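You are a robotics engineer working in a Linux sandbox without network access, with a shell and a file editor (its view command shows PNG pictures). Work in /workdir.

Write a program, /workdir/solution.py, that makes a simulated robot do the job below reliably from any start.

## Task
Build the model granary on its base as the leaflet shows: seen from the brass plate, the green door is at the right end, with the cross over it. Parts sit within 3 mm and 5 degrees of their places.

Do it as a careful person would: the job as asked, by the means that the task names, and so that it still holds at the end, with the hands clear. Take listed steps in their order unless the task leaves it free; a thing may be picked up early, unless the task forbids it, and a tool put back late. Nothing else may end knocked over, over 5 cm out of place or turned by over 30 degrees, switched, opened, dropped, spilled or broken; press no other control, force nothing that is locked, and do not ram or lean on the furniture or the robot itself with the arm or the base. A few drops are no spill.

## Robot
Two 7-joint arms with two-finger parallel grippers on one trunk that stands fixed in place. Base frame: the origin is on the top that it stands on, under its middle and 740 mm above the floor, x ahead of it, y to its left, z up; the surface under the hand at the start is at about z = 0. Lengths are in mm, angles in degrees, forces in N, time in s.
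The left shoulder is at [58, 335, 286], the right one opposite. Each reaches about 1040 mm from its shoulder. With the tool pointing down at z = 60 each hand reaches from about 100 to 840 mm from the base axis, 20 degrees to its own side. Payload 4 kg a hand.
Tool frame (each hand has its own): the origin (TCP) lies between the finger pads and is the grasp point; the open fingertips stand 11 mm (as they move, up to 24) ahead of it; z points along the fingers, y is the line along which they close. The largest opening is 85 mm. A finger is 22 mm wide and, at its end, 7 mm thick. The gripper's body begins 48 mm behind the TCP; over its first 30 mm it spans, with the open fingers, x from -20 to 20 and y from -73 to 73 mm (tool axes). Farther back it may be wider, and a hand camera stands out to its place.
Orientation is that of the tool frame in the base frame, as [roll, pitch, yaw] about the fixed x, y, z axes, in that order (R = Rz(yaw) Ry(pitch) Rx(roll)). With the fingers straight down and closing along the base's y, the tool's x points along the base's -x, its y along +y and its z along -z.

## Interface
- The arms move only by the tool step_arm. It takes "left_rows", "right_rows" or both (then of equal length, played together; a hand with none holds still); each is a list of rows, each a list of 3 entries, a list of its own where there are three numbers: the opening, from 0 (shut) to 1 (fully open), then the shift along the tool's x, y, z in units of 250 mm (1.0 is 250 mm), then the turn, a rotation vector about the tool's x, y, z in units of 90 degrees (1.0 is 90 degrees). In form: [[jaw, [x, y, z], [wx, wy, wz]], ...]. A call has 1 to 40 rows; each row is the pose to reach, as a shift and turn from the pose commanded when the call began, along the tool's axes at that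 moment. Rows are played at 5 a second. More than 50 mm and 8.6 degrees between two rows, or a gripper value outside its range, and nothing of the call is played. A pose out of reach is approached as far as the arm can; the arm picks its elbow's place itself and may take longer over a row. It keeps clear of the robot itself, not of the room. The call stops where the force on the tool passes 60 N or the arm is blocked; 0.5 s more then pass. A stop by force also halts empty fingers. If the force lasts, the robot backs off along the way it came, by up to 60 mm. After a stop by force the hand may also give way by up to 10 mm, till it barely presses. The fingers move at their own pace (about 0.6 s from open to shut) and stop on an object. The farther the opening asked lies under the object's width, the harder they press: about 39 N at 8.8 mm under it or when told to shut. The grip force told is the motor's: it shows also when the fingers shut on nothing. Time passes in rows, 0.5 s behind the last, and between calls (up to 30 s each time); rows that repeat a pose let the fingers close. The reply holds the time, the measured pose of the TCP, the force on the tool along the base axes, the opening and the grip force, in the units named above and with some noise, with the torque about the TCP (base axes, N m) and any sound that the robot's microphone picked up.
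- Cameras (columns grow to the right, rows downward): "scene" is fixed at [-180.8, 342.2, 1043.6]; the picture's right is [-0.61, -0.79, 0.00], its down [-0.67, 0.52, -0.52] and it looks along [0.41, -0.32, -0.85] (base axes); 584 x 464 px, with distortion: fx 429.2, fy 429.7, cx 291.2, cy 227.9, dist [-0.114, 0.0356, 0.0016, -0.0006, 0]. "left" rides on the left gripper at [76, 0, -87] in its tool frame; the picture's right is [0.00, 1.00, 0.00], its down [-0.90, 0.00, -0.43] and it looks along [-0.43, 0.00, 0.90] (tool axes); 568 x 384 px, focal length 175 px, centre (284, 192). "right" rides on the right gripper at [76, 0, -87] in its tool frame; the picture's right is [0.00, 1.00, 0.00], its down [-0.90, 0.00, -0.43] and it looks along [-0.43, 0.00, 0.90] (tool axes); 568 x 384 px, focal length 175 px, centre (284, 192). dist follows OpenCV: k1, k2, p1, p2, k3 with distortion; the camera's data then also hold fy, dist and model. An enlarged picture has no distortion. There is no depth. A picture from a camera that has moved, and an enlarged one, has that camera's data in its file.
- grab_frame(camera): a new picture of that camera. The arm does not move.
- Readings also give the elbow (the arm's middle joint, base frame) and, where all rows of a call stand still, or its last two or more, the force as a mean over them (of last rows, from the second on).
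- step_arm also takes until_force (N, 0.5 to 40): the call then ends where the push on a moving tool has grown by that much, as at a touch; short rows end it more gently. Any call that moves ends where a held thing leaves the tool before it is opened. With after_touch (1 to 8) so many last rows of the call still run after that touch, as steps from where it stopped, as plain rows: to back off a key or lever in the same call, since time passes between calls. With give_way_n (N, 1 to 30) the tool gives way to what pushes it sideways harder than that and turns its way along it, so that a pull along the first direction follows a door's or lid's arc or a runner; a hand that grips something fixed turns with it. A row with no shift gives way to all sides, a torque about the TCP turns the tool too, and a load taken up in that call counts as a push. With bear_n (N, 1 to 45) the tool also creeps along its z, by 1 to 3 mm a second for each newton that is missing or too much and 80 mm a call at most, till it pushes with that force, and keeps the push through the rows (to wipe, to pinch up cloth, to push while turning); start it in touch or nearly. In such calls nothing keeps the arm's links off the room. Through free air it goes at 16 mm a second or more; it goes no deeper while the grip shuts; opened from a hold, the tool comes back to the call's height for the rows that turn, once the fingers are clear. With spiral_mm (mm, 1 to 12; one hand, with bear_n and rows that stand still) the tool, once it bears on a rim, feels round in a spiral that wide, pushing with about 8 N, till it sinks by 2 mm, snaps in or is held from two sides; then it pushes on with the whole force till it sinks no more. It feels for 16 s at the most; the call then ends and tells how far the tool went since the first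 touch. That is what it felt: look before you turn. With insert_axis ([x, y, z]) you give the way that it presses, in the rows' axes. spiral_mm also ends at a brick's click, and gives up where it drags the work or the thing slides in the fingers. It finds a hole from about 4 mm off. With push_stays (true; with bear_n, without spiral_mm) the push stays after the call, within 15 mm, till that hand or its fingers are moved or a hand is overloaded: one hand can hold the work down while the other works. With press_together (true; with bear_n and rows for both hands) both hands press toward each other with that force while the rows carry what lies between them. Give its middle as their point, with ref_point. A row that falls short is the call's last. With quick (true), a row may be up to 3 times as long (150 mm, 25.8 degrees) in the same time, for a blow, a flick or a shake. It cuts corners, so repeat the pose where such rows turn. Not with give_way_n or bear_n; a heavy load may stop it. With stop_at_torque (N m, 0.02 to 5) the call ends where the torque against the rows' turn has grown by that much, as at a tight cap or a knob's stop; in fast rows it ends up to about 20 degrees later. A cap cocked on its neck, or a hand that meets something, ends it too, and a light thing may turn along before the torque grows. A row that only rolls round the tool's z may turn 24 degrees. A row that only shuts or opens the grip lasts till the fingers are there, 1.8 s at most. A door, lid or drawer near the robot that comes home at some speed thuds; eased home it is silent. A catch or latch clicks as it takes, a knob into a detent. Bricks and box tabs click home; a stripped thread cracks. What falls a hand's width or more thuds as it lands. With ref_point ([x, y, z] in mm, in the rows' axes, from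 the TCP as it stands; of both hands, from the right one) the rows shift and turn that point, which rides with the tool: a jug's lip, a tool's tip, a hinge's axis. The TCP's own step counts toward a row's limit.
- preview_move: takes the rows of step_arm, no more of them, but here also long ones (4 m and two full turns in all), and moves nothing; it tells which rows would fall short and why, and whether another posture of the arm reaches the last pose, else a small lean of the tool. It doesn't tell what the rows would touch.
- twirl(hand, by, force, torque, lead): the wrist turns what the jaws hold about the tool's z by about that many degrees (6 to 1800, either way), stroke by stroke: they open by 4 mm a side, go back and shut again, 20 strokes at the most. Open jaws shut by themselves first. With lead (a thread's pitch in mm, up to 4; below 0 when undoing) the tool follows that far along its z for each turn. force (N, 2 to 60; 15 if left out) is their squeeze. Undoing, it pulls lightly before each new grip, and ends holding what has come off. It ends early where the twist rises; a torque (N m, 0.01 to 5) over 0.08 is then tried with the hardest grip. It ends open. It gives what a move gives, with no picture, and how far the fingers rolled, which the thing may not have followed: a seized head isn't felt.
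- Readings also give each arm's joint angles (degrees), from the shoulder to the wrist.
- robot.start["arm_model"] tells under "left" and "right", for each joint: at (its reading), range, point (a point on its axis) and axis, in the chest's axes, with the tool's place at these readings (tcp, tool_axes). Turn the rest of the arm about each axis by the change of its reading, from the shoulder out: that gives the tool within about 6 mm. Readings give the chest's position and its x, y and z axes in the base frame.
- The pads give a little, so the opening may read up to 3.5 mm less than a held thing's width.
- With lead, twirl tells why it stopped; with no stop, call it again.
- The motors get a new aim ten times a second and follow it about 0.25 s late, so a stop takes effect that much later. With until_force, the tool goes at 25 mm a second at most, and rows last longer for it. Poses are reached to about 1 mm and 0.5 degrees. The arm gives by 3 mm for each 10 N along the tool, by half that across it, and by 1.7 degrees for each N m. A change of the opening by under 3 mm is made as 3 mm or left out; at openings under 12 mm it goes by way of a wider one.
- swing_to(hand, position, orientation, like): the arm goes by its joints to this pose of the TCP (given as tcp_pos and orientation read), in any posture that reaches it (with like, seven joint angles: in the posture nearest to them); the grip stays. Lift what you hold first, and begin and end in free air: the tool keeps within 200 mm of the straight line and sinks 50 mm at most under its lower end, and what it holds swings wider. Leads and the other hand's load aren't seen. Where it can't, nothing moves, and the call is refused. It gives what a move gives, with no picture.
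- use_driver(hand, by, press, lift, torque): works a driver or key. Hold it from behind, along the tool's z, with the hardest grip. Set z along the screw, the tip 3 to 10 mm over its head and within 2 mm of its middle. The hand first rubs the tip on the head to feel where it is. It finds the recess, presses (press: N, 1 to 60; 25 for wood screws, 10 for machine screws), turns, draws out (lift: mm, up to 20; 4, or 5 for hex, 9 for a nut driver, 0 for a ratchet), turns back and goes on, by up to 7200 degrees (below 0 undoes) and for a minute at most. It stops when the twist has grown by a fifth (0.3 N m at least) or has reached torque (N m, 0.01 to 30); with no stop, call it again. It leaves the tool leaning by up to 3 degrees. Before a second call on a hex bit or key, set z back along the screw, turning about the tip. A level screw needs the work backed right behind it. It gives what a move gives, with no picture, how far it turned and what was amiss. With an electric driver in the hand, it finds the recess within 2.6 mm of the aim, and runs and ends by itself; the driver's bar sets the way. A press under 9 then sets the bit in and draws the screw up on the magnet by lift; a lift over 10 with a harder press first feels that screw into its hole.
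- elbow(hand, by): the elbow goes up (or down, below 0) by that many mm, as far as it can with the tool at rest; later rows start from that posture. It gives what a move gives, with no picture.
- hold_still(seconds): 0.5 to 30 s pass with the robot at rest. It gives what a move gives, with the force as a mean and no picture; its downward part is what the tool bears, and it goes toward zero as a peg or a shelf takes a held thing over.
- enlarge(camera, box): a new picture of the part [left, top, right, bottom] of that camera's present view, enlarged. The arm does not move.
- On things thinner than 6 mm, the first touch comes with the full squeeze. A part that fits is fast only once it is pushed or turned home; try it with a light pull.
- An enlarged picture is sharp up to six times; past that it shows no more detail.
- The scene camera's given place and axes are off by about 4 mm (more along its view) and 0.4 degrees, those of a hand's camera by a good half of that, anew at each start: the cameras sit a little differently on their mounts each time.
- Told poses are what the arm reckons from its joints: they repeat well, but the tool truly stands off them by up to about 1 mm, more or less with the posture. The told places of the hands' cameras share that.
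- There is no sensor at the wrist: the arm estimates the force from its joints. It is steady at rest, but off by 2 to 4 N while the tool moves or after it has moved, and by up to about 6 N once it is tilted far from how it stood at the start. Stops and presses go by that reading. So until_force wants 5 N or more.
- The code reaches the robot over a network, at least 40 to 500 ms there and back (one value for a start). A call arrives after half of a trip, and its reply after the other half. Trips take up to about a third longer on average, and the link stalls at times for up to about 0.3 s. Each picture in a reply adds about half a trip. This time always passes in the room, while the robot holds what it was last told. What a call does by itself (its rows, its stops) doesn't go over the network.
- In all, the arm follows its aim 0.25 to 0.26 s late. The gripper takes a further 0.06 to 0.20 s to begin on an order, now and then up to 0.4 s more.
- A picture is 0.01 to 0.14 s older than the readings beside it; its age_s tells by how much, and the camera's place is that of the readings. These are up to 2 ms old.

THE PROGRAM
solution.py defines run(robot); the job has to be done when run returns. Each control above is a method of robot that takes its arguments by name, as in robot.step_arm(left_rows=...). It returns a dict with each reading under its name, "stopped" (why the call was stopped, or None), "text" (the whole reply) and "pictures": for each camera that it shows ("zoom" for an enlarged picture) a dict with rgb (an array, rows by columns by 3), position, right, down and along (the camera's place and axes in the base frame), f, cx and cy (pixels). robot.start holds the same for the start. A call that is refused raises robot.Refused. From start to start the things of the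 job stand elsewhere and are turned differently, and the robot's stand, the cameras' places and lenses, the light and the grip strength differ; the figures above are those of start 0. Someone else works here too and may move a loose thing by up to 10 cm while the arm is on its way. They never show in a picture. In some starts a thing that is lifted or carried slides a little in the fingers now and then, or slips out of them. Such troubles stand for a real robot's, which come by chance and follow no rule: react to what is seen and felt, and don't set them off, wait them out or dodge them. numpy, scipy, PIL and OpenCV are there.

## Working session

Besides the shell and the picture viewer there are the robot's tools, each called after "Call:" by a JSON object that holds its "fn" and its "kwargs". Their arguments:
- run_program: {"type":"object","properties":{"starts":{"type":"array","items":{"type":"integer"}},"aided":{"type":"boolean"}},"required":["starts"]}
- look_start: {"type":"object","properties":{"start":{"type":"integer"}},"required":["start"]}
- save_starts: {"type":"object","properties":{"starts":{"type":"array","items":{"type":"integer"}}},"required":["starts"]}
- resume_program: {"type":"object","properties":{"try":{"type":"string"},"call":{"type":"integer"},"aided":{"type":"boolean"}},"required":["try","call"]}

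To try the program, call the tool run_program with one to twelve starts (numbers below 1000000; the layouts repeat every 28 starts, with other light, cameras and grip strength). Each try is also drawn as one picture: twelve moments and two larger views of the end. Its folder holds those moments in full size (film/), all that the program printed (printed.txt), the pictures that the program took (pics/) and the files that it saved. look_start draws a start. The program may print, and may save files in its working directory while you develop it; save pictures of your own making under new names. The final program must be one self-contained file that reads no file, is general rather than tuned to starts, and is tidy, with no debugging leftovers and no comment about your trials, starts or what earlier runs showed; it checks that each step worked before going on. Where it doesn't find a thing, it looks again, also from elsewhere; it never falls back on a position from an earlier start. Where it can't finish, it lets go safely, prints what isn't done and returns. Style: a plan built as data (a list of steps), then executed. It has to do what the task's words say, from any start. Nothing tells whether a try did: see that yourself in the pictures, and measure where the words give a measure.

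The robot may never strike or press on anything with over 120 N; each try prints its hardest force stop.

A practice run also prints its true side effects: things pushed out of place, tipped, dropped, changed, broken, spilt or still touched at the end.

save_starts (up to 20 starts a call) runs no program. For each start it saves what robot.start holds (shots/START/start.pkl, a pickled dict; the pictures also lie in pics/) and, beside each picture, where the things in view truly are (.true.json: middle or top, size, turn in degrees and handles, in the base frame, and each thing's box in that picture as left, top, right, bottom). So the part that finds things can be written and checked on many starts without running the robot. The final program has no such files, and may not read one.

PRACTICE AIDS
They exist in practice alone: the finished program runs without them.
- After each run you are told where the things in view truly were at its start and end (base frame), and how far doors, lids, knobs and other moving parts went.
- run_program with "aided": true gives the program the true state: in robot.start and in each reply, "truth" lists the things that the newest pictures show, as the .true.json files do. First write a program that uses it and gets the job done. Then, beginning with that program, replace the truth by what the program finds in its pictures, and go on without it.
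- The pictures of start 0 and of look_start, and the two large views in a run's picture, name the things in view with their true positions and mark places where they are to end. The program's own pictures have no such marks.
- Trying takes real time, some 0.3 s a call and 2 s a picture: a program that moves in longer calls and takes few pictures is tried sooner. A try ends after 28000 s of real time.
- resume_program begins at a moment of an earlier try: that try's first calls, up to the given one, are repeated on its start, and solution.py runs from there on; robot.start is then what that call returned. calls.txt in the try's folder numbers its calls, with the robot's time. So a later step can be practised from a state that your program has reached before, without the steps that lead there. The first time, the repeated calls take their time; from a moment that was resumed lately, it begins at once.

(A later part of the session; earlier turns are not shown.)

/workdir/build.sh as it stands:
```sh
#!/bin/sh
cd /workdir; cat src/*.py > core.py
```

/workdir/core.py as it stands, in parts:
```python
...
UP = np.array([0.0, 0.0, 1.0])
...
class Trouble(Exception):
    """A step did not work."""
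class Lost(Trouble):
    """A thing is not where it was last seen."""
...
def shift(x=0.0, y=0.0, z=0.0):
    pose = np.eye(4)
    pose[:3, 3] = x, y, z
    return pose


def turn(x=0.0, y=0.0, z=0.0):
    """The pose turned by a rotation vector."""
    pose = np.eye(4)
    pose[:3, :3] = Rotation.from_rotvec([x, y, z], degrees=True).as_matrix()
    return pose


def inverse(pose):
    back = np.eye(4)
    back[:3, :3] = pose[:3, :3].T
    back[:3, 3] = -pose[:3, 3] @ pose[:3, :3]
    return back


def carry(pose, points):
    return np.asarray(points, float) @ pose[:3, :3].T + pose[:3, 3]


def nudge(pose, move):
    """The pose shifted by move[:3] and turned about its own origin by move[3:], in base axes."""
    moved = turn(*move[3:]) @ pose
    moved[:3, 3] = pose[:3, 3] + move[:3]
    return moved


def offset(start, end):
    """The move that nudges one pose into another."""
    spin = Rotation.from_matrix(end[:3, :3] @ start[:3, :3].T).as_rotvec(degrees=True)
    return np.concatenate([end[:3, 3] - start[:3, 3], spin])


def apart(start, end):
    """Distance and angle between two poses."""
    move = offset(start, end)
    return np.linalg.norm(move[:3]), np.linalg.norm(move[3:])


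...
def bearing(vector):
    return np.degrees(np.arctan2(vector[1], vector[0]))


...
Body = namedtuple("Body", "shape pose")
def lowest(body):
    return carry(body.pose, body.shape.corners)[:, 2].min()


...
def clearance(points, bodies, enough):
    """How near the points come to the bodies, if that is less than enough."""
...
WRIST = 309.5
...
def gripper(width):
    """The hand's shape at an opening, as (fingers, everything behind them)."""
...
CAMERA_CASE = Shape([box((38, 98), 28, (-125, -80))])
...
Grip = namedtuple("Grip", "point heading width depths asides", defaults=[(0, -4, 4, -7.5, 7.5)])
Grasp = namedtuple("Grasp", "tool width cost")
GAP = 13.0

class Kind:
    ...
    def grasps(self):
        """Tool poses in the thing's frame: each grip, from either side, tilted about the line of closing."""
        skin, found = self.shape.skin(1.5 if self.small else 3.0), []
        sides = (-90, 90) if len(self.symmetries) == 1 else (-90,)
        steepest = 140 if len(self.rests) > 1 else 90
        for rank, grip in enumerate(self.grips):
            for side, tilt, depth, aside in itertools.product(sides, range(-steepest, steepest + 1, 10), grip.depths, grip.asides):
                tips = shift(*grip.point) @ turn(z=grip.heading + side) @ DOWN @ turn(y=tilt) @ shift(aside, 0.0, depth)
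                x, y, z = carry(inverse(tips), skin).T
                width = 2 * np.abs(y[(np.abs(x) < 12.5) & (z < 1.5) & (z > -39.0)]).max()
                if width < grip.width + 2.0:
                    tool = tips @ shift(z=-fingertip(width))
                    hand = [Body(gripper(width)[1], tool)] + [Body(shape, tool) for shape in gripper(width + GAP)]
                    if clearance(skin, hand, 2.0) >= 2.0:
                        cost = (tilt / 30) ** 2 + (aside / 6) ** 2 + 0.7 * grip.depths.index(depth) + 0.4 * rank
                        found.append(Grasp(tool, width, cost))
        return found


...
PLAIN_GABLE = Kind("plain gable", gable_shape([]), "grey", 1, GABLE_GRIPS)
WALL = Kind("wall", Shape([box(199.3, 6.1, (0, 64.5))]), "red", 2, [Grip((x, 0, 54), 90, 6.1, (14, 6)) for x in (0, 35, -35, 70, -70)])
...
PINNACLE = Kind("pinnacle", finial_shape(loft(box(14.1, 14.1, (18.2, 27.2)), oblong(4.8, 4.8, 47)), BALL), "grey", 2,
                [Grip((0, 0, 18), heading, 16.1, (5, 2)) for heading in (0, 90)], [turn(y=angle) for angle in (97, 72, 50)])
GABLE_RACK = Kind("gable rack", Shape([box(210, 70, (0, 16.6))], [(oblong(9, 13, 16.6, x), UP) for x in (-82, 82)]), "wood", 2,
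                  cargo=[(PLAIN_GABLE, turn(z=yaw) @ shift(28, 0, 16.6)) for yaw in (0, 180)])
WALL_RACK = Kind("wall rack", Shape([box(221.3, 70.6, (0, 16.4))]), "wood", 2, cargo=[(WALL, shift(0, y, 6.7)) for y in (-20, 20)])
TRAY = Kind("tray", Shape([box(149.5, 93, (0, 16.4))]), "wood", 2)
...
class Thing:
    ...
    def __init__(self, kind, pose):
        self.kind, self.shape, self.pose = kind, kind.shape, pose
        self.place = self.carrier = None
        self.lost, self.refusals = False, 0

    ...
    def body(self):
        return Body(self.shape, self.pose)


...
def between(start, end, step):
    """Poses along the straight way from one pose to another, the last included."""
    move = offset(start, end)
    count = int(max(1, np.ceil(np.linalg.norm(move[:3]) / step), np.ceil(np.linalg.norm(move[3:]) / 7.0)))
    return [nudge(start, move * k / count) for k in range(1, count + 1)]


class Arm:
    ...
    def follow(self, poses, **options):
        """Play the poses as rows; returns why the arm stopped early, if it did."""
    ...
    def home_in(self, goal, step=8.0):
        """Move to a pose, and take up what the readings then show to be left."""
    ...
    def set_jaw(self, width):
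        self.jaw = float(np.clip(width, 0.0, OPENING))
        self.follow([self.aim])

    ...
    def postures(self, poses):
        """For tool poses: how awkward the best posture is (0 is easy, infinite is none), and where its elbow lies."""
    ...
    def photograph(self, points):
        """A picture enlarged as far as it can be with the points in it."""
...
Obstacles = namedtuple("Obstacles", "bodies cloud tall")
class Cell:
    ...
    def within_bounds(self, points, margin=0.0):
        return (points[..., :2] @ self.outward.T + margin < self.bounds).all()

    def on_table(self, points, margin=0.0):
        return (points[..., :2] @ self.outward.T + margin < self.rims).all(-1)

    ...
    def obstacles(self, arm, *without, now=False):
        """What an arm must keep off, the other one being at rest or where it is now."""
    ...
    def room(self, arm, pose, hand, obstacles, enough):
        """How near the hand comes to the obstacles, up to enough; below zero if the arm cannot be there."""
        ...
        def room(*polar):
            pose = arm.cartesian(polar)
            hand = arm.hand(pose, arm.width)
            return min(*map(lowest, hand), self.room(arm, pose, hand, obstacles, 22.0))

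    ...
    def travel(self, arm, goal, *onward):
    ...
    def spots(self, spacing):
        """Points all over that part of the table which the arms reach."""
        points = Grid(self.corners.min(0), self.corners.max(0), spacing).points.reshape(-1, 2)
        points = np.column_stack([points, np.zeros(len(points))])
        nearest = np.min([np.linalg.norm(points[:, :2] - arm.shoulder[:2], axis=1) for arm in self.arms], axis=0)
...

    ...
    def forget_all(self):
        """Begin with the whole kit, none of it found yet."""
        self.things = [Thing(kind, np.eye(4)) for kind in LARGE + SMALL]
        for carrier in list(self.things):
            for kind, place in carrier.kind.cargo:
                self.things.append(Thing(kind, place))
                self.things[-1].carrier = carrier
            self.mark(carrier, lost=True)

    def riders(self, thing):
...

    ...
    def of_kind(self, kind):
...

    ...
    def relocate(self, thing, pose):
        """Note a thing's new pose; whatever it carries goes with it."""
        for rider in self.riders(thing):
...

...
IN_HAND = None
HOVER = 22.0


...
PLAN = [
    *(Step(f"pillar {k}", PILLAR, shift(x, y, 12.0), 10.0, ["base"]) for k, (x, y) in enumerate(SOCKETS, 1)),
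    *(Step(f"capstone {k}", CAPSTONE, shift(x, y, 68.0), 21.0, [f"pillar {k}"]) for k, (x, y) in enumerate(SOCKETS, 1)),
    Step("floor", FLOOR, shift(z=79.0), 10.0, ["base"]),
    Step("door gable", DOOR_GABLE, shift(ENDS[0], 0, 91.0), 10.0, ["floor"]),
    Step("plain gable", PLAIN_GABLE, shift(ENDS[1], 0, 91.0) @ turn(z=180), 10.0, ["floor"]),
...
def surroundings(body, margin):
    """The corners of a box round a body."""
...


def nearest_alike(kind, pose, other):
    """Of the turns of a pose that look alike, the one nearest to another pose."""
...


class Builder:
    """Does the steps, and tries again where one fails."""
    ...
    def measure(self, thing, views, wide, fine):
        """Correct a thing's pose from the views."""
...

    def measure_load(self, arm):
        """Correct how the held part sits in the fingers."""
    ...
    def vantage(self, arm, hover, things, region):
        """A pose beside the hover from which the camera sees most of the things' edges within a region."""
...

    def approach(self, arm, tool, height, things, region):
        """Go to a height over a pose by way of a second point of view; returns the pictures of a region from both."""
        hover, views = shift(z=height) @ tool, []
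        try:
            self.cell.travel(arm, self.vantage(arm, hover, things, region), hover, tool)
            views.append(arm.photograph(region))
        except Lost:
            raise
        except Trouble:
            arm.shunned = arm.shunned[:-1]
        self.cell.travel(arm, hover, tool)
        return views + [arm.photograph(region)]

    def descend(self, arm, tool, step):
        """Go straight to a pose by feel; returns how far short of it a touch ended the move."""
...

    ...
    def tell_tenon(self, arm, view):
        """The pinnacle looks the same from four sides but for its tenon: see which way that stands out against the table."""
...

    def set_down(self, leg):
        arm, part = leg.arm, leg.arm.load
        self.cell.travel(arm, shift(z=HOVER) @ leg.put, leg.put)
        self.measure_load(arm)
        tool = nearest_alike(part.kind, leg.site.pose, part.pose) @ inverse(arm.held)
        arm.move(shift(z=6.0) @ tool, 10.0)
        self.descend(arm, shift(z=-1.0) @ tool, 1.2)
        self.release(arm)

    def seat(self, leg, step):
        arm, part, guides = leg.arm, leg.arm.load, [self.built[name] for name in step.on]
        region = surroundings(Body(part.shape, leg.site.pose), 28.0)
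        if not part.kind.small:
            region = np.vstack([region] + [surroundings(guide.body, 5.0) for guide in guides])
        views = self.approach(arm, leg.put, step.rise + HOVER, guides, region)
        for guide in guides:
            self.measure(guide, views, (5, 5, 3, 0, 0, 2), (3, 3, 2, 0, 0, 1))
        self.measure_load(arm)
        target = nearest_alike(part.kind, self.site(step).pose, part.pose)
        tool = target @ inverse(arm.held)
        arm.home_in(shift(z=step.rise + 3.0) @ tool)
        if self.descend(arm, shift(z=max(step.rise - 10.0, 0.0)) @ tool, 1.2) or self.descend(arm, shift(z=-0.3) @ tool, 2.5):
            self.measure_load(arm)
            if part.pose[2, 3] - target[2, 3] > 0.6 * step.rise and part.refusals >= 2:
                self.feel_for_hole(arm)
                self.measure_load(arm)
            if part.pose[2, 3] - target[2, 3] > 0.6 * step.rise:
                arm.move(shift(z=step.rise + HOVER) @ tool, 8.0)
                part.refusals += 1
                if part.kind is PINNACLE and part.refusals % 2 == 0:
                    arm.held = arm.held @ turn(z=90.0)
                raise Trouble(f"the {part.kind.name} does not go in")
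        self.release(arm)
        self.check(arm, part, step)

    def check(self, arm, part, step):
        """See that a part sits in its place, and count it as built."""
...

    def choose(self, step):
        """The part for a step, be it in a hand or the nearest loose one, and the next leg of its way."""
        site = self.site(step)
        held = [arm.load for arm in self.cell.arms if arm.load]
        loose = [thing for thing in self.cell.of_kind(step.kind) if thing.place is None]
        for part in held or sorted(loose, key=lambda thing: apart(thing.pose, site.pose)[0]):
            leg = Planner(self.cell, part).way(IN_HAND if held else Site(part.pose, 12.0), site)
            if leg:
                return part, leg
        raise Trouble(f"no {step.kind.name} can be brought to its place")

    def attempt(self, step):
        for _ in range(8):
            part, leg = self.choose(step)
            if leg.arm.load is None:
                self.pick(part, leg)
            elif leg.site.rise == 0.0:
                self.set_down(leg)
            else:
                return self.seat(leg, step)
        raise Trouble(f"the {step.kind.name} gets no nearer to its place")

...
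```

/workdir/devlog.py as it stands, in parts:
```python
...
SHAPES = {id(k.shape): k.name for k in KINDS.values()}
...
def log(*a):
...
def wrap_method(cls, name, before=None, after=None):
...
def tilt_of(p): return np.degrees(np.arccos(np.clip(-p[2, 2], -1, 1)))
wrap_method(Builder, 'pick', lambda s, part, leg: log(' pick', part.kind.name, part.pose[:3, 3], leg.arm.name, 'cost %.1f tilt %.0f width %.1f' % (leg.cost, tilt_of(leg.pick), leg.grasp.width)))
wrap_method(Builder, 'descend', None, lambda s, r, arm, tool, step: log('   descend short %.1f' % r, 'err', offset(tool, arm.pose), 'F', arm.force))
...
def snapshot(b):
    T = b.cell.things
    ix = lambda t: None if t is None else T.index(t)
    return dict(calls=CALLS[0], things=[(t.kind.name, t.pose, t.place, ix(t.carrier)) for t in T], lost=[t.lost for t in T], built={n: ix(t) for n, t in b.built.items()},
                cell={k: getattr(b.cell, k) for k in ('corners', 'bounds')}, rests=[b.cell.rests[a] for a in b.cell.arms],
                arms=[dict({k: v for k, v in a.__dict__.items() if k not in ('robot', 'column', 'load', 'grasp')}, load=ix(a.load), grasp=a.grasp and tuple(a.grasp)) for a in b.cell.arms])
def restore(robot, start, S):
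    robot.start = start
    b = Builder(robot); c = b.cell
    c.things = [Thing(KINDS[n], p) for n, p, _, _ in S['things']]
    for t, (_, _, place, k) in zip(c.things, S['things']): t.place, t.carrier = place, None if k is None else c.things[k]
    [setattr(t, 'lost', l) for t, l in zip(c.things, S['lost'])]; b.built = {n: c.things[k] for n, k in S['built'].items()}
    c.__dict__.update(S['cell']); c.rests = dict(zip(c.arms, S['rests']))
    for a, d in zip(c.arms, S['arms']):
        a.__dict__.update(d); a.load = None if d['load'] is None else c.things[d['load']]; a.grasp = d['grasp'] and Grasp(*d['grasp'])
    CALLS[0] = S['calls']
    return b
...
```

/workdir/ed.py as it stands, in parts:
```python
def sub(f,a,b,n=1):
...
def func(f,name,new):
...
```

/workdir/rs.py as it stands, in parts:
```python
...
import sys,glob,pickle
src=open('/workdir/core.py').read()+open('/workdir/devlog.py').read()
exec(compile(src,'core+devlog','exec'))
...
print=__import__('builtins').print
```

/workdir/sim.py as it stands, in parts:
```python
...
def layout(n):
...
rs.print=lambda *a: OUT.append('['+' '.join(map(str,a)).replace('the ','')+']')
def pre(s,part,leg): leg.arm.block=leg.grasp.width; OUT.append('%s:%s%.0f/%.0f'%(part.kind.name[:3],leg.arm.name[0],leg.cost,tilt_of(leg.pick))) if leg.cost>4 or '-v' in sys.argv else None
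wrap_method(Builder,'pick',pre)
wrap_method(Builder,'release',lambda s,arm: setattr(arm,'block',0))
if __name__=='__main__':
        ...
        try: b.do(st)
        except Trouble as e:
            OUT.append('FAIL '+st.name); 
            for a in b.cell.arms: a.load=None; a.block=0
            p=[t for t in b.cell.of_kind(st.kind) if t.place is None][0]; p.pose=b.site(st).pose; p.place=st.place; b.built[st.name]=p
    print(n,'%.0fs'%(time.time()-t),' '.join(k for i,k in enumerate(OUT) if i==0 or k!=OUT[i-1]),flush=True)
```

View /workdir/v/a.png

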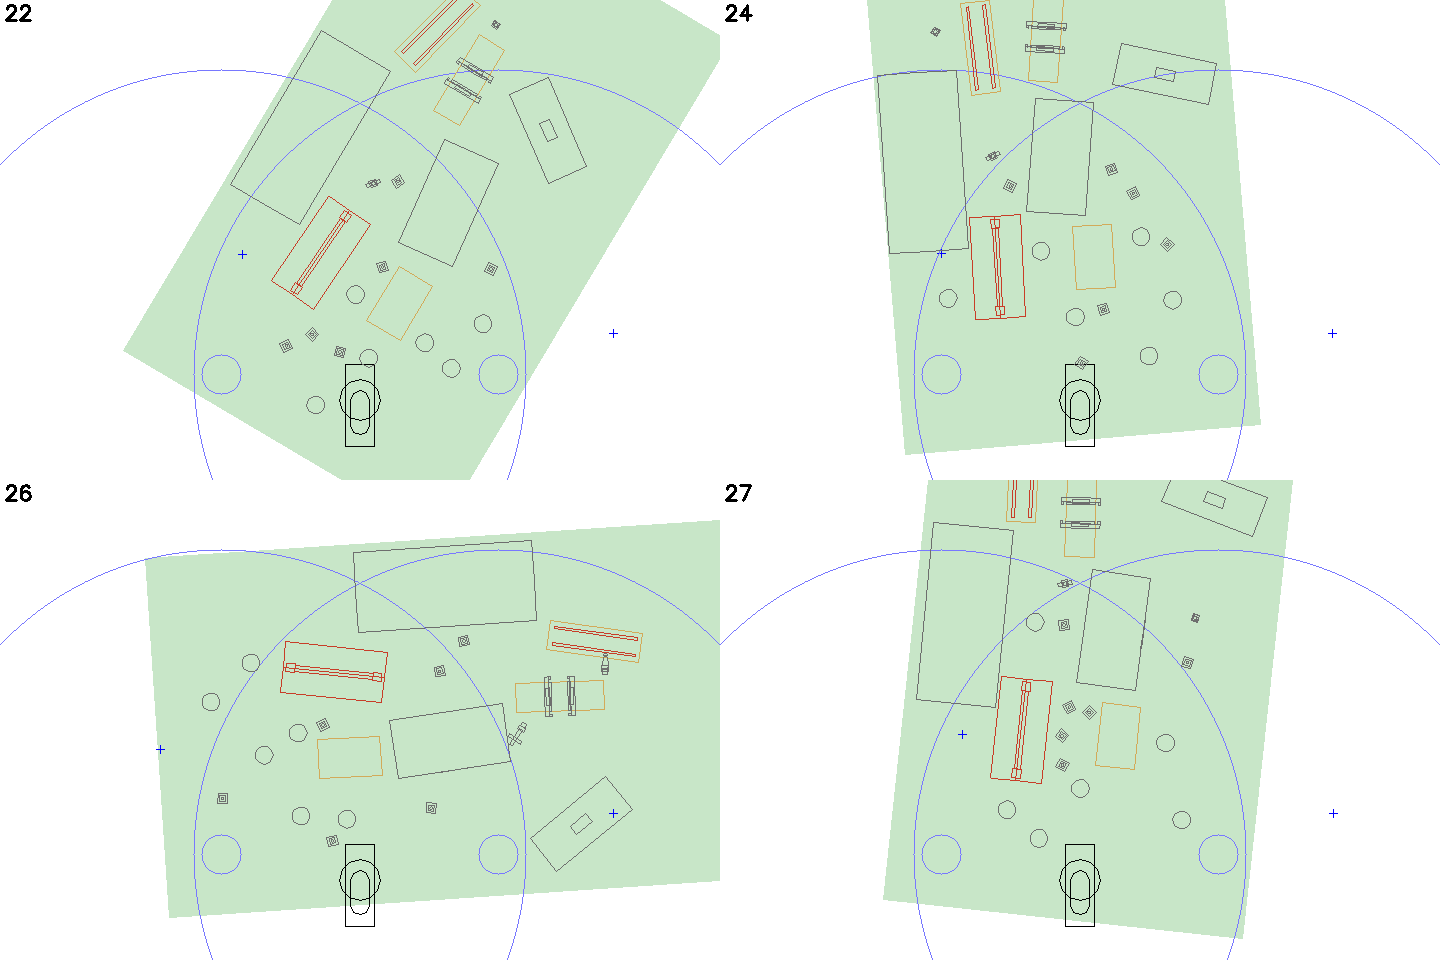

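```bash
cd /workdir; pkill -f sim.py; cat > src/i_plan.py <<'E'
# ---------------------------------------------------------------- choosing arm and grasp

Site = namedtuple("Site", "pose rise")
Stance = namedtuple("Stance", "cost tool exit")
Leg = namedtuple("Leg", "cost arm grasp pick put site")
IN_HAND = None
HOVER = 22.0
SLIDE_SHIFT, SLIDE_TURN = 40.0, 25.0


def engagement(body, tool, width, exit_):
    """How far the fingers must go in a direction to be clear of a body."""
    return (carry(body.pose, body.shape.corners) @ exit_).max() - (carry(tool, gripper(width)[0].corners) @ exit_).min()


class Planner:
    """Finds the easiest way to bring one thing from where it is to a site."""

    def __init__(self, cell, thing):
        self.cell, self.thing, self.kind = cell, thing, thing.kind
        self.obstacles = {arm: cell.obstacles(arm, thing, *cell.riders(thing)) for arm in cell.arms}
        self.known = {}

    def strains(self, arm, grasps, site):
        """Tool poses for each grasp and each alike turn of the thing at a site, and how awkward they are."""
        tools = site.pose @ self.kind.symmetries @ np.array([grasp.tool for grasp in grasps])[:, None]
        tips = np.array([(own[:, 2, :3] @ gripper(grasp.width)[0].corners.T).min(1) for own, grasp in zip(tools, grasps)])
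        clear = tips + tools[..., 2, 3] > 0.9
        flat = tools[clear]
        strain = np.maximum(arm.postures(flat)[0], arm.postures(shift(z=site.rise + HOVER) @ flat)[0])
        strain += (np.maximum(-arm.side * flat[:, 1, 3] - 40.0, 0.0) / 110.0) ** 2
        for shunned in arm.shunned:
            near = np.linalg.norm(flat[:, :2, 3] - shunned[:2, 3], axis=1) < 70.0
            strain += near * np.where(np.einsum("kij,ij->k", flat[:, :3, :3], shunned[:3, :3]) > 2.9, 50.0, 6.0)
        strains = np.full(clear.shape, np.inf)
        strains[clear] = strain
        return tools, strains

    def tightness(self, arm, tool, width, way):
        """How closely the hand passes other things along a way to a pose: 0 is clear, infinite is blocked."""
        key = (arm, tool.round(2).tobytes(), width, way.round(1).tobytes())
        if key not in self.known:
            least = 7.0
            for share in (0.0, 0.2, 0.6, 1.0):
                pose = shift(*share * way) @ tool
                if least >= 1.5:
                    hand = [Body(shape, pose) for shape in (*gripper(width + GAP), gripper(width)[0])]
                    least = self.cell.room(arm, pose, hand, self.obstacles[arm], least)
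            self.known[key] = ((7.0 - least) / 2.5) ** 2 if least >= 1.5 else np.inf
        return self.known[key]

    def stance(self, arm, grasp, site, tools, strains, limit=np.inf):
        """The best of the tool poses that one grasp leaves at a site; the hand comes from above, or else along its fingers."""
        best = Stance(limit, None, None)
        for k in np.argsort(strains):
            exits = [(UP, 0.0), (-tools[k, :3, 2], 3.0)] if site.rise == 0.0 and -0.98 < tools[k, 2, 2] < -0.3 else [(UP, 0.0)]
            for exit_, extra in exits:
                if strains[k] + extra < best.cost:
                    length = max(site.rise, engagement(Body(self.kind.shape, site.pose), tools[k], grasp.width, exit_)) + HOVER
                    cost = strains[k] + extra + self.tightness(arm, tools[k], grasp.width, length * exit_)
                    best = Stance(cost, tools[k], exit_) if cost < best.cost else best
        return best

    def leg(self, start, end, limit=np.inf):
        """The easiest carry from one site to another in a single grasp, if there is one under the limit."""
        if start is IN_HAND:
            arm = next(arm for arm in self.cell.arms if arm.load)
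            tools, strains = self.strains(arm, [arm.grasp._replace(tool=inverse(arm.held))], end)
            put = self.stance(arm, arm.grasp, end, tools[0], strains[0], limit)
            return None if put.tool is None else Leg(put.cost, arm, arm.grasp, None, put, end)
        grasps, options, best = self.kind.grasps, [], None
        for arm in self.cell.arms:
            (picks, pick_strains), (puts, put_strains) = (self.strains(arm, grasps, site) for site in (start, end))
            for k, grasp in enumerate(grasps):
                bound = grasp.cost + pick_strains[k].min() + put_strains[k].min()
                options.append((bound, arm, grasp, (picks[k], pick_strains[k]), (puts[k], put_strains[k])))
        for bound, arm, grasp, picking, putting in sorted(options, key=lambda option: option[0]):
            if bound >= limit:
                break
            pick = self.stance(arm, grasp, start, *picking, limit - grasp.cost - putting[1].min())
            if pick.tool is not None:
                put = self.stance(arm, grasp, end, *putting, limit - grasp.cost - pick.cost)
                if put.tool is not None:
                    limit = grasp.cost + pick.cost + put.cost
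                    best = Leg(limit, arm, grasp, pick, put, end)
        return best

    def free_sites(self, near, rest):
        """Places on open table where the thing can rest in a given way, the nearest to a point first."""
        points = self.cell.spots(25.0)
        points = points[np.argsort(np.linalg.norm(points - near, axis=1))]
        corners = carry(rest, self.kind.shape.corners)
        middle = (corners.min(0) + corners.max(0)) / 2 * [1, 1, 0]
        span = np.abs(corners - middle)[:, :2].max() + 35.0
        cloud = np.vstack([obstacles.cloud for obstacles in self.obstacles.values()])
        points = points[self.cell.on_table(points, span) & (cKDTree(cloud[cloud[:, 2] < 130.0, :2]).query(points[:, :2])[0] > span)]
        yaws = np.arange(0.0, 360.0 / len(self.kind.symmetries), 30.0) if rest[2, 2] > 0.99 else np.arange(0.0, 360.0, 45.0)
        while len(points):
            yield from (Site(shift(*points[0]) @ turn(z=yaw) @ shift(*-middle) @ rest, 0.0) for yaw in yaws)
            points = points[np.linalg.norm(points - points[0], axis=1) > 70.0]

    def way(self, start, end):
        """The first leg of the easiest way to a site: straight there, or to a place from which it goes on in a new grasp."""
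        best = self.leg(start, end)
        if best is None and start is not IN_HAND and self.leg(start, start) is None:
            return None
        limit = best.cost - self.kind.regrasp if best else np.inf
        near = (self.thing.pose[:3, 3] + end.pose[:3, 3]) / 2
        for rest in self.kind.rests[:1 if self.thing.pose[2, 2] > 0.9 else 2]:
            for site in itertools.islice(self.free_sites(near, rest), 60 if limit > 0.0 else 0):
                onward = self.leg(site, end, limit)
                if onward is None and best is None and rest[2, 2] < 0.9:
                    onward = self.leg(site, Site(shift(*site.pose[:2, 3]) @ turn(z=bearing(site.pose[:, 1])) @ self.kind.rests[0], 0.0))
                first = onward and self.leg(start, site, limit - onward.cost)
                if first:
                    best, limit = first._replace(cost=first.cost + onward.cost + self.kind.regrasp), first.cost + onward.cost - 0.5
        return best

    def slide(self, pose):
        """The easiest way to slide the thing over the table to a pose, if nothing is in its way."""
        start, skin, best = Site(self.thing.pose, 0.0), self.kind.shape.skin(5.0), None
        gaps = [clearance(carry(one, skin), self.obstacles[self.cell.arms[0]].bodies, 8.0) for one in [start.pose] + between(start.pose, pose, 10.0)]
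        if min(gaps) < gaps[0] - 1.0 or not self.cell.on_table(carry(pose, skin)).all():
            return None
        for arm in self.cell.arms:
            (picks, pick_strains), (puts, put_strains) = (self.strains(arm, self.kind.grasps, site) for site in (start, Site(pose, 0.0)))
            for k, end in np.argwhere(np.isfinite(pick_strains + put_strains)):
                grasp = self.kind.grasps[k]
                limit = (best.cost if best else np.inf) - grasp.cost
                pick = self.stance(arm, grasp, start, picks[k, [end]], pick_strains[k, [end]], limit)
                put = self.stance(arm, grasp, Site(pose, 0.0), puts[k, [end]], put_strains[k, [end]], limit - pick.cost)
                if pick.tool is not None and put.tool is not None:
                    best = Leg(grasp.cost + pick.cost + put.cost, arm, grasp, pick, put, Site(pose, 0.0))
        return best

    def shunt(self, end):
        """A short slide of a rack, well within what leaves it in its place, after which its parts can be brought to a site."""
        cell, rack = self.cell, self.thing
        planners, now = [Planner(cell, rider) for rider in cell.riders(rack)], rack.pose

        def site_after(rider, pose):
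            return Site(pose @ inverse(now) @ rider.pose, RACK_DEPTH)

        def promise(pose):
            return sum(min((np.array([grasp.cost for grasp in one.kind.grasps]) + one.strains(arm, one.kind.grasps, end)[1].min(1)
                            + one.strains(arm, one.kind.grasps, site_after(one.thing, pose))[1].min(1)).min() for arm in cell.arms)
                       for one in planners)

        moves = itertools.product((0.5, 1.0), range(0, 360, 30), (-1.0, -0.5, 0.0, 0.5, 1.0))
        poses = [nudge(rack.home, np.array([*carry(turn(z=heading), [far * SLIDE_SHIFT, 0, 0]), 0, 0, spin * SLIDE_TURN])) for far, heading, spin in moves]
        for hope, pose in sorted(((promise(pose), pose) for pose in poses), key=lambda pair: pair[0]):
            leg = self.slide(pose) if np.isfinite(hope) else None
            if leg:
                cell.relocate(rack, pose)
                legs = [Planner(cell, rider).leg(Site(rider.pose, RACK_DEPTH), end) for rider in cell.riders(rack)]
                cell.relocate(rack, now)
                if all(legs):
                    return leg
        return None


E
python - <<'E'
from ed import *
sub('i','HOVER = 22.0\n','HOVER, RACK_DEPTH = 22.0, 12.0\n')
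sub('c','''        skin, found = self.shape.skin(1.5 if self.small else 3.0), []
''','''        skin, found = self.shape.skin(1.5 if self.small else 3.0), []
        skin = np.vstack([skin] + [carry(place, part.shape.skin(3.0)) for part, place in self.cargo])
''')
sub('c','''"wood", 2,
                  cargo=[(PLAIN_GABLE''','''"wood", 2,
                  [Grip((x, 0, 10), 90, 70.0, (6, 2)) for x in (92, 75)], cargo=[(PLAIN_GABLE''')
sub('c','''"wood", 2, cargo=[(WALL''','''"wood", 2,
                 [Grip((x, 0, 10), 90, 70.6, (6, 2)) for x in (102,)], cargo=[(WALL''')
sub('c','self.place = self.carrier = None','self.place = self.carrier = self.home = None')
func('k','approach','''
    def approach(self, arm, tool, way, things, region):
        """Go to the start of a way to a pose by a second point of view; returns the pictures of a region from both."""
        hover, views = shift(*way) @ tool, []
        try:
            self.cell.travel(arm, self.vantage(arm, hover, things, region), hover, tool)
            views.append(arm.photograph(region))
        except Lost:
            raise
        except Trouble:
            arm.shunned = arm.shunned[:-1]
        self.cell.travel(arm, hover, tool)
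        return views + [arm.photograph(region)]
''')
func('k','pick','''
    def take_hold(self, part, leg):
        """Measure a thing and shut the fingers on it."""
        arm, width, exit_ = leg.arm, leg.grasp.width, leg.pick.exit
        planned = part.pose
        depth = engagement(part.body, leg.pick.tool, width, exit_)
        arm.set_jaw(width + GAP)
        views = self.approach(arm, leg.pick.tool, (depth + HOVER) * exit_, [part], surroundings(part.body, 18.0))
        if part.pose[2, 2] > 0.98:
            self.measure(part, views, (5, 5, 2, 0, 0, 15 if part.kind.small else 3), (3, 3, 1.5, 0, 0, 5))
        else:
            self.measure(part, views, (5, 5, 3, 10, 10, 10), (3, 3, 1.5, 5, 5, 5))
        part.pose = nearest_alike(part.kind, part.pose, planned)
        tool = part.pose @ inverse(planned) @ leg.pick.tool
        arm.home_in(shift(*(depth + 6.0) * exit_) @ tool, 15.0)
        if self.descend(arm, tool, 5.0) > 2.0:
            arm.move(shift(*(depth + HOVER) * exit_) @ tool, 15.0)
            arm.shunned.append(tool)
            raise Lost(part, "is not clear for the fingers")
        arm.set_jaw(width - 10.0)
        if abs(arm.width - width) > 4.0:
            arm.set_jaw(max(width, arm.width) + GAP)
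            arm.move(shift(*(depth + HOVER) * exit_) @ tool, 15.0)
            raise Lost(part)
        arm.load, arm.grasp, arm.held = part, leg.grasp, inverse(tool) @ part.pose

    def pick(self, part, leg):
        arm = leg.arm
        self.take_hold(part, leg)
        rise, part.carrier = self.start_of(part).rise, None
        arm.move(shift(z=max(rise, 8.0)) @ arm.aim, 4.0)
        arm.move(shift(*(HOVER if leg.pick.exit is UP else 2 * HOVER) * leg.pick.exit) @ arm.aim, 12.0)
        view = self.measure_load(arm)
        if part.kind is PINNACLE:
            self.tell_tenon(arm, view)

    def slide(self, rack, leg):
        """Slide a rack a little nearer."""
        arm = leg.arm
        self.take_hold(rack, leg)
        arm.load = None
        goal = shift(z=0.5) @ nudge(rack.pose, offset(rack.pose, leg.site.pose) * [1, 1, 0, 0, 0, 1]) @ inverse(arm.held)
        move = offset(arm.aim, goal)
        arm.follow([nudge(arm.aim, move * share) for share in np.linspace(0.0, 1.0, 20)], until_force=20.0)
        self.cell.relocate(rack, nudge(rack.pose, offset(rack.pose, arm.pose @ arm.held) * [1, 1, 0, 0, 0, 1]))
        self.release(arm, rack, leg.put.exit)
        self.measure(rack, [arm.photograph(surroundings(rack.body, 20.0))], (8, 8, 0, 0, 0, 6), (3, 3, 0, 0, 0, 3))

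    def start_of(self, part):
        """The site that a part is taken from: it must first rise out of a rack or a seat."""
        return Site(part.pose, part.sunk)
''')
sub('c','self.lost, self.refusals = False, 0','self.lost, self.refusals, self.sunk = False, 0, 0.0')
sub('h','''                self.things[-1].carrier = carrier
''','''                self.things[-1].carrier, self.things[-1].sunk = carrier, RACK_DEPTH
''')
sub('i','HOVER, RACK_DEPTH = 22.0, 12.0\n','HOVER = 22.0\n')
sub('c','GAP = 13.0','GAP, RACK_DEPTH = 13.0, 12.0')
func('k','start_of',None)
sub('k','''        rise, part.carrier = self.start_of(part).rise, None
        arm.move(shift(z=max(rise, 8.0)) @ arm.aim, 4.0)
''','''        part.carrier = None
        arm.move(shift(z=max(part.sunk, 8.0)) @ arm.aim, 4.0)
        part.sunk = 0.0
''')
func('k','release','''
    def release(self, arm, thing, exit_=UP):
        """Let go, and draw the fingers clear."""
        arm.load = None
        arm.set_jaw(arm.grasp.width + GAP)
        arm.move(shift(*(engagement(thing.body, arm.aim, arm.width, exit_) + HOVER) * exit_) @ arm.aim, 12.0)
''')
func('k','set_down','''
    def set_down(self, leg):
        arm, part = leg.arm, leg.arm.load
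        self.cell.travel(arm, shift(*HOVER * (leg.put.exit + 0.3 * UP)) @ leg.put.tool, leg.put.tool)
        self.measure_load(arm)
        tool = nearest_alike(part.kind, leg.site.pose, part.pose) @ inverse(arm.held)
        arm.move(shift(z=6.0) @ tool, 10.0)
        self.descend(arm, shift(z=-1.0) @ tool, 1.2)
        self.release(arm, part, leg.put.exit)
''')
sub('k','views = self.approach(arm, leg.put, step.rise + HOVER, guides, region)','views = self.approach(arm, leg.put.tool, (step.rise + HOVER) * UP, guides, region)')
sub('k','''        self.release(arm)
        self.check(arm, part, step)''','''        part.sunk = step.rise + 2.0
        self.release(arm, part)
        self.check(arm, part, step)''')
func('k','choose','''
    def choose(self, step):
        """What to move next for a step, and how: the part in a hand, or the nearest loose one, or else its rack."""
        site = self.site(step)
        held = [arm.load for arm in self.cell.arms if arm.load]
        loose = [thing for thing in self.cell.of_kind(step.kind) if thing.place is None]
        for part in held or sorted(loose, key=lambda thing: apart(thing.pose, site.pose)[0]):
            leg = Planner(self.cell, part).way(IN_HAND if held else Site(part.pose, part.sunk), site)
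            if leg:
                return part, leg
        for rack in {part.carrier for part in loose if part.carrier}:
            rack.home = rack.pose if rack.home is None else rack.home
            leg = Planner(self.cell, rack).shunt(site)
            if leg:
                return rack, leg
        raise Trouble(f"no {step.kind.name} can be brought to its place")
''')
sub('k','''            if leg.arm.load is None:
                self.pick(part, leg)''','''            if part.kind.cargo:
                self.slide(part, leg)
            elif leg.arm.load is None:
                self.pick(part, leg)''')
sub('devlog.py',"wrap_method(Builder, 'pick', lambda s, part, leg: log(' pick', part.kind.name, part.pose[:3, 3], leg.arm.name, 'cost %.1f tilt %.0f width %.1f' % (leg.cost, tilt_of(leg.pick), leg.grasp.width)))",
"wrap_method(Builder, 'take_hold', lambda s, part, leg: log(' pick', part.kind.name, part.pose[:3, 3], leg.arm.name, 'cost %.1f tilt %.0f width %.1f' % (leg.cost, tilt_of(leg.pick.tool), leg.grasp.width), 'exit', leg.pick.exit, 'to', leg.site.pose[:3, 3]))")
sub('devlog.py',"lost=[t.lost for t in T],","lost=[t.lost for t in T], more=[{k: v for k, v in t.__dict__.items() if k not in ('kind', 'shape', 'carrier')} for t in T],")
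sub('devlog.py',"[setattr(t, 'lost', l) for t, l in zip(c.things, S['lost'])];","[setattr(t, 'lost', l) or setattr(t, 'sunk', 12.0 * bool(t.carrier)) for t, l in zip(c.things, S['lost'])]; [t.__dict__.update(d) for t, d in zip(c.things, S.get('more', ()))];")
sub('sim.py',"leg.cost,tilt_of(leg.pick))) if leg.cost>4 or","leg.cost,tilt_of(leg.pick.tool))+'x'*(leg.pick.exit is not UP)+(str(offset(part.pose,leg.site.pose)[[0,1,5]].round()) if part.kind.cargo else '')) if leg.cost>4 or part.kind.cargo or")
sub('sim.py',"wrap_method(Builder,'pick',pre)","wrap_method(Builder,'take_hold',pre)")
sub('sim.py',"lambda s,arm: setattr","lambda s,arm,*a: setattr")
sub('sim.py',"OUT=[]\n","OUT=[]\n_choose=Builder.choose\nclass Stop(Exception): pass\ndef choose(s,st):\n    try: return _choose(s,st)\n    except Trouble: raise Stop()\nBuilder.choose=choose\n")
sub('sim.py',"except Trouble as e:","except (Trouble,Stop) as e:")
sub('sim.py',"p.pose=b.site(st).pose;","p.carrier=None; p.pose=b.site(st).pose;")
E
sh build.sh; export OMP_NUM_THREADS=1 OPENBLAS_NUM_THREADS=1; (timeout 560 python sim.py 22 24 > /tmp/o1 2>&1 &) ; timeout 560 python sim.py 27 26 > /tmp/o2 2>&1; while pgrep -f sim.py >/dev/null; do sleep 2; done; cat /tmp/o1 /tmp/o2 | cut -c1-900
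```

```text
22 55s [capstone 6: right arm finds no way to [ 549. -217.  136.]] [capstone 6: right arm finds no way to [ 553. -212.  136.]] cap:l5/10 doo:r12/0 FAIL back wall cro:l5/30 pin:r5/30
24 29s pil:l5/40x FAIL door gable FAIL plain gable FAIL pinnacle
27 48s FAIL door gable gab:l2/20[-40.   0. -25.] wal:l4/40 cro:l21/10
26 57s pil:l6/30 cap:r5/10 cap:l5/0 FAIL cross pin:r23/34
```

```bash
cd /workdir; cat > dg.py <<'E'
from sim import *
import collections
def upto(n,name):
    b=layout(n)
    for st in PLAN:
        if st.name==name: return b,st
        s=b.site(st); p=min([t for t in b.cell.of_kind(st.kind) if t.place is None],key=lambda t:apart(t.pose,s.pose)[0]); p.pose,p.place,p.carrier=s.pose,st.place,b.built['base']; b.built[st.name]=p
def why(c,P,arm,T,w,way):
    for share in (0,.2,.6,1):
        pose=shift(*share*way)@T; hand=[Body(s,pose) for s in (*gripper(w+GAP),gripper(w)[0])]+[Body(CAMERA_CASE,pose)]; O=P.obstacles[arm]
        (st,),(el,)=arm.postures([pose]); fore=np.linspace(el,carry(pose,-WRIST*UP),5); cs=np.vstack([carry(b.pose,b.shape.corners) for b in hand])
        if not np.isfinite(st): return 'posture%g'%share
        if not c.within_bounds(cs) or not c.within_bounds(fore,40): return 'bounds'
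        if clearance(fore,O.tall,70)<70: return 'forearm'
        if min(lowest(hand[1]),lowest(hand[-1]))<6: return 'low'
        for b in O.bodies:
            if c.room(arm,pose,hand[:-1],Obstacles([b],carry(b.pose,b.shape.skin(5.0 if b.shape.radius<160 else 14.)),[]),3)<1.5: return SHAPES.get(id(b.shape),'robot')+'%g'%share
def diag(b,part,site):
    c=b.cell; P=Planner(c,part)
    for arm in c.arms:
        tools,st=P.strains(arm,part.kind.grasps,site); res=collections.Counter(); ok=[]
        for k,j in np.argwhere(np.isfinite(st))[:400]:
            g=part.kind.grasps[k]; T=tools[k,j]; way=(max(site.rise,engagement(Body(part.shape,site.pose),T,g.width,UP))+HOVER)*UP; t=P.tightness(arm,T,g.width,way)
            if np.isfinite(t): ok.append('%.1f+%.1f+%.1f/%d'%(g.cost,st[k,j],t,round(tilt_of(T))))
            else: res[why(c,P,arm,T,g.width,way)]+=1
        print('  ',arm.name,'of',st.size,dict(res),len(ok),sorted(ok,key=lambda s:eval(s.split('/')[0]))[:5])
if __name__=='__main__':
    b,st=upto(sys.argv[1],sys.argv[2])
    for p in b.cell.of_kind(st.kind):
        if p.place is None:
            print('pick',p.pose[:3,3],bearing(p.pose[:,0]),p.pose[:3,2]); diag(b,p,Site(p.pose,p.sunk))
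            print('put',b.site(st).pose[:3,3]); diag(b,p,b.site(st))
            if p.carrier: print('rack',p.carrier.pose[:3,3],bearing(p.carrier.pose[:,0])); diag(b,p.carrier,Site(p.carrier.pose,0))
E
export OMP_NUM_THREADS=1; (python dg.py 22 "back wall"; python dg.py 24 "door gable"; python dg.py 24 pinnacle) > /tmp/o1 2>&1 & (python dg.py 27 "door gable"; python dg.py 27 cross; python dg.py 26 cross;python dg.py 26 pinnacle) > /tmp/o2 2>&1; wait; cat /tmp/o1 /tmp/o2
```

```text
pick [ 898.27 -170.92    6.7 ] -44.40602430465496 [0. 0. 1.]
   left of 792 {'forearm': 51} 0 []
   right of 792 {'forearm': 30} 0 []
put [ 484.5  -175.62   91.  ]
   left of 792 {'plain gable0': 90, 'forearm': 16} 294 ['0.1+1.5+0.0/10', '0.4+1.2+0.0/0', '0.5+1.2+0.0/10', '0.1+1.7+0.0/10', '0.0+1.8+0.0/0']
   right of 792 {'plain gable0': 6, 'door gable0': 3} 391 ['0.0+0.0+0.0/0', '0.0+0.0+0.0/0', '0.1+0.0+0.0/10', '0.1+0.0+0.0/10', '0.1+0.0+0.0/10']
rack [ 884.27 -185.21    0.  ] -44.40602430465496
   left of 156 {'leaflet0': 5, 'forearm': 15, 'bounds': 8} 0 []
   right of 156 {'leaflet0': 5, 'forearm': 19} 0 []
pick [835.21  83.14  16.6 ] 176.64866046459483 [0. 0. 1.]
   left of 238 {} 0 []
   right of 238 {} 0 []
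put [682.01  39.04  91.  ]
   left of 238 {'posture1': 10, 'bounds': 20, 'forearm': 10} 84 ['0.1+0.0+0.0/10', '0.1+0.0+0.0/10', '0.4+0.0+0.0/20', '0.4+0.0+0.0/20', '0.5+0.0+0.0/10']
   right of 238 {'posture1': 4} 104 ['0.4+0.0+0.0/20', '0.4+0.0+0.0/20', '0.9+0.0+0.0/20', '0.9+0.0+0.0/20', '0.9+0.0+0.0/20']
rack [863.16  81.51   0.  ] -3.3513395354051934
   left of 392 {'floor0': 39, 'base0': 8, 'low': 24} 19 ['0.5+0.4+0.0/10', '0.6+0.0+0.6/10', '1.0+0.2+0.0/10', '1.0+0.6+0.0/10', '1.2+0.4+0.0/10']
   right of 392 {'floor0': 26, 'base0': 8, 'low': 24} 0 []
pick [877.11 344.03   0.  ] 61.12291185182791 [0. 0. 1.]
   left of 1160 {'bounds': 140, 'forearm': 16, 'low': 12, 'wall rack0': 4, 'leaflet0': 7, 'roof0': 9} 0 []
   right of 1160 {} 0 []
put [474.99  54.66 197.  ]
   left of 1160 {'bounds': 164, 'forearm': 16, 'roof0': 124, 'posture1': 4} 92 ['0.7+0.0+0.3/0', '0.7+0.0+0.3/0', '1.1+0.0+0.3/0', '1.1+0.0+0.3/0', '1.1+0.0+0.3/0']
   right of 1160 {'low': 44, 'roof0': 226, 'posture1': 10, 'forearm': 16} 104 ['0.7+0.0+0.3/0', '0.7+0.0+0.3/0', '1.1+0.0+0.3/0', '1.1+0.0+0.3/0', '1.1+0.0+0.3/0']
pick [845.75  -0.82  16.6 ] 178.59469512221904 [0. 0. 1.]
   left of 238 {} 0 []
   right of 238 {} 0 []
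put [697.9  -95.22  91.  ]
   left of 238 {'forearm': 30, 'posture0.6': 4} 28 ['1.8+0.8+0.0/40', '1.8+0.8+0.0/40', '2.2+0.4+0.0/40', '2.2+0.4+0.0/40', '2.6+0.3+0.0/40']
   right of 238 {'posture1': 2} 122 ['0.1+0.0+0.0/10', '0.1+0.0+0.0/10', '0.0+0.4+0.0/0', '0.4+0.0+0.0/20', '0.4+0.0+0.0/20']
rack [873.75  -1.51   0.  ] -1.4053048777809594
   left of 392 {'floor0': 17, 'base0': 4, 'low': 24, 'cross0': 5} 22 ['0.9+0.0+0.0/20', '1.1+0.0+0.0/20', '1.6+0.0+0.0/20', '1.6+0.0+0.0/20', '1.3+0.3+0.0/20']
   right of 392 {'floor0': 17, 'base0': 4, 'low': 24, 'cross0': 5} 22 ['0.9+0.0+0.0/20', '1.1+0.0+0.0/20', '1.6+0.0+0.0/20', '1.6+0.0+0.0/20', '1.5+0.2+0.0/20']
pick [705.51  35.49   0.  ] 8.489212625128744 [0. 0. 1.]
   left of 1092 {'bounds': 152, 'forearm': 20, 'roof0': 92, 'low': 75} 61 ['0.1+0.0+0.0/10', '0.4+0.0+0.0/20', '0.0+0.4+0.0/0', '0.4+0.0+0.0/20', '0.6+0.0+0.0/10']
   right of 1092 {'low': 160, 'base0': 16, 'roof0': 212, 'roof0.2': 1, 'floor0': 10, 'wall0': 1} 0 []
put [697.9  -95.22 197.  ]
   left of 1092 {'forearm': 116, 'posture1': 28, 'low': 44, 'roof0': 105} 107 ['1.4+0.3+0.0/30', '1.4+0.3+0.0/30', '1.8+0.3+0.0/30', '1.8+0.3+0.0/30', '1.8+0.3+0.0/30']
   right of 1092 {'low': 37, 'roof0': 68, 'wall0': 3, 'roof0.2': 5, 'door gable0': 1, 'roof0.6': 2, 'posture1': 16} 268 ['0.4+0.0+0.0/20', '0.4+0.0+0.0/20', '0.5+0.0+0.0/10', '0.5+0.2+0.0/10', '0.8+0.0+0.0/20']
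pick [ 372.52 -392.2     9.56] 143.31032236407148 [-0.84  0.53 -0.09]
   left of 1092 {'base0': 6, 'low': 4, 'forearm': 4} 0 []
   right of 1092 {'base0': 20, 'forearm': 4} 0 []
put [ 347.34 -317.98  197.  ]
   left of 1092 {'forearm': 174, 'low': 23, 'roof0': 78, 'posture1': 8} 117 ['0.8+6.2+0.0/20', '1.3+6.0+0.0/20', '0.8+6.7+0.0/20', '1.0+6.5+0.0/10', '1.4+6.1+0.0/30']
   right of 1092 {'low': 50, 'posture1': 6, 'posture0.6': 3, 'roof0': 62} 279 ['0.0+0.0+0.0/0', '0.1+0.0+0.0/10', '0.1+0.0+0.0/10', '0.4+0.0+0.0/20', '0.1+0.3+0.0/10']
pick [ 490.8  -582.53    3.62] -5.485810595514692 [ 0.9  -0.04  0.43]
   left of 1160 {} 0 []
   right of 1160 {'low': 18, 'wall rack0': 18, 'gable rack0': 3} 129 ['1.8+0.0+0.0/34', '1.8+0.6+0.0/34', '2.5+0.0+0.0/34', '2.2+0.0+0.4/24', '2.6+0.0+0.0/24']
put [ 315.81 -112.79  197.  ]
   left of 1160 {'forearm': 140, 'low': 2, 'roof0': 156, 'posture1': 4} 98 ['0.7+0.4+0.3/0', '0.7+0.4+0.3/0', '1.1+0.4+0.3/0', '1.1+0.4+0.3/0', '1.1+0.4+0.3/0']
   right of 1160 {'forearm': 68, 'roof0': 209, 'posture1': 2, 'low': 30} 91 ['0.7+0.0+0.3/0', '0.7+0.0+0.3/0', '1.1+0.0+0.3/0', '1.1+0.0+0.3/0', '1.1+0.0+0.3/0']
```

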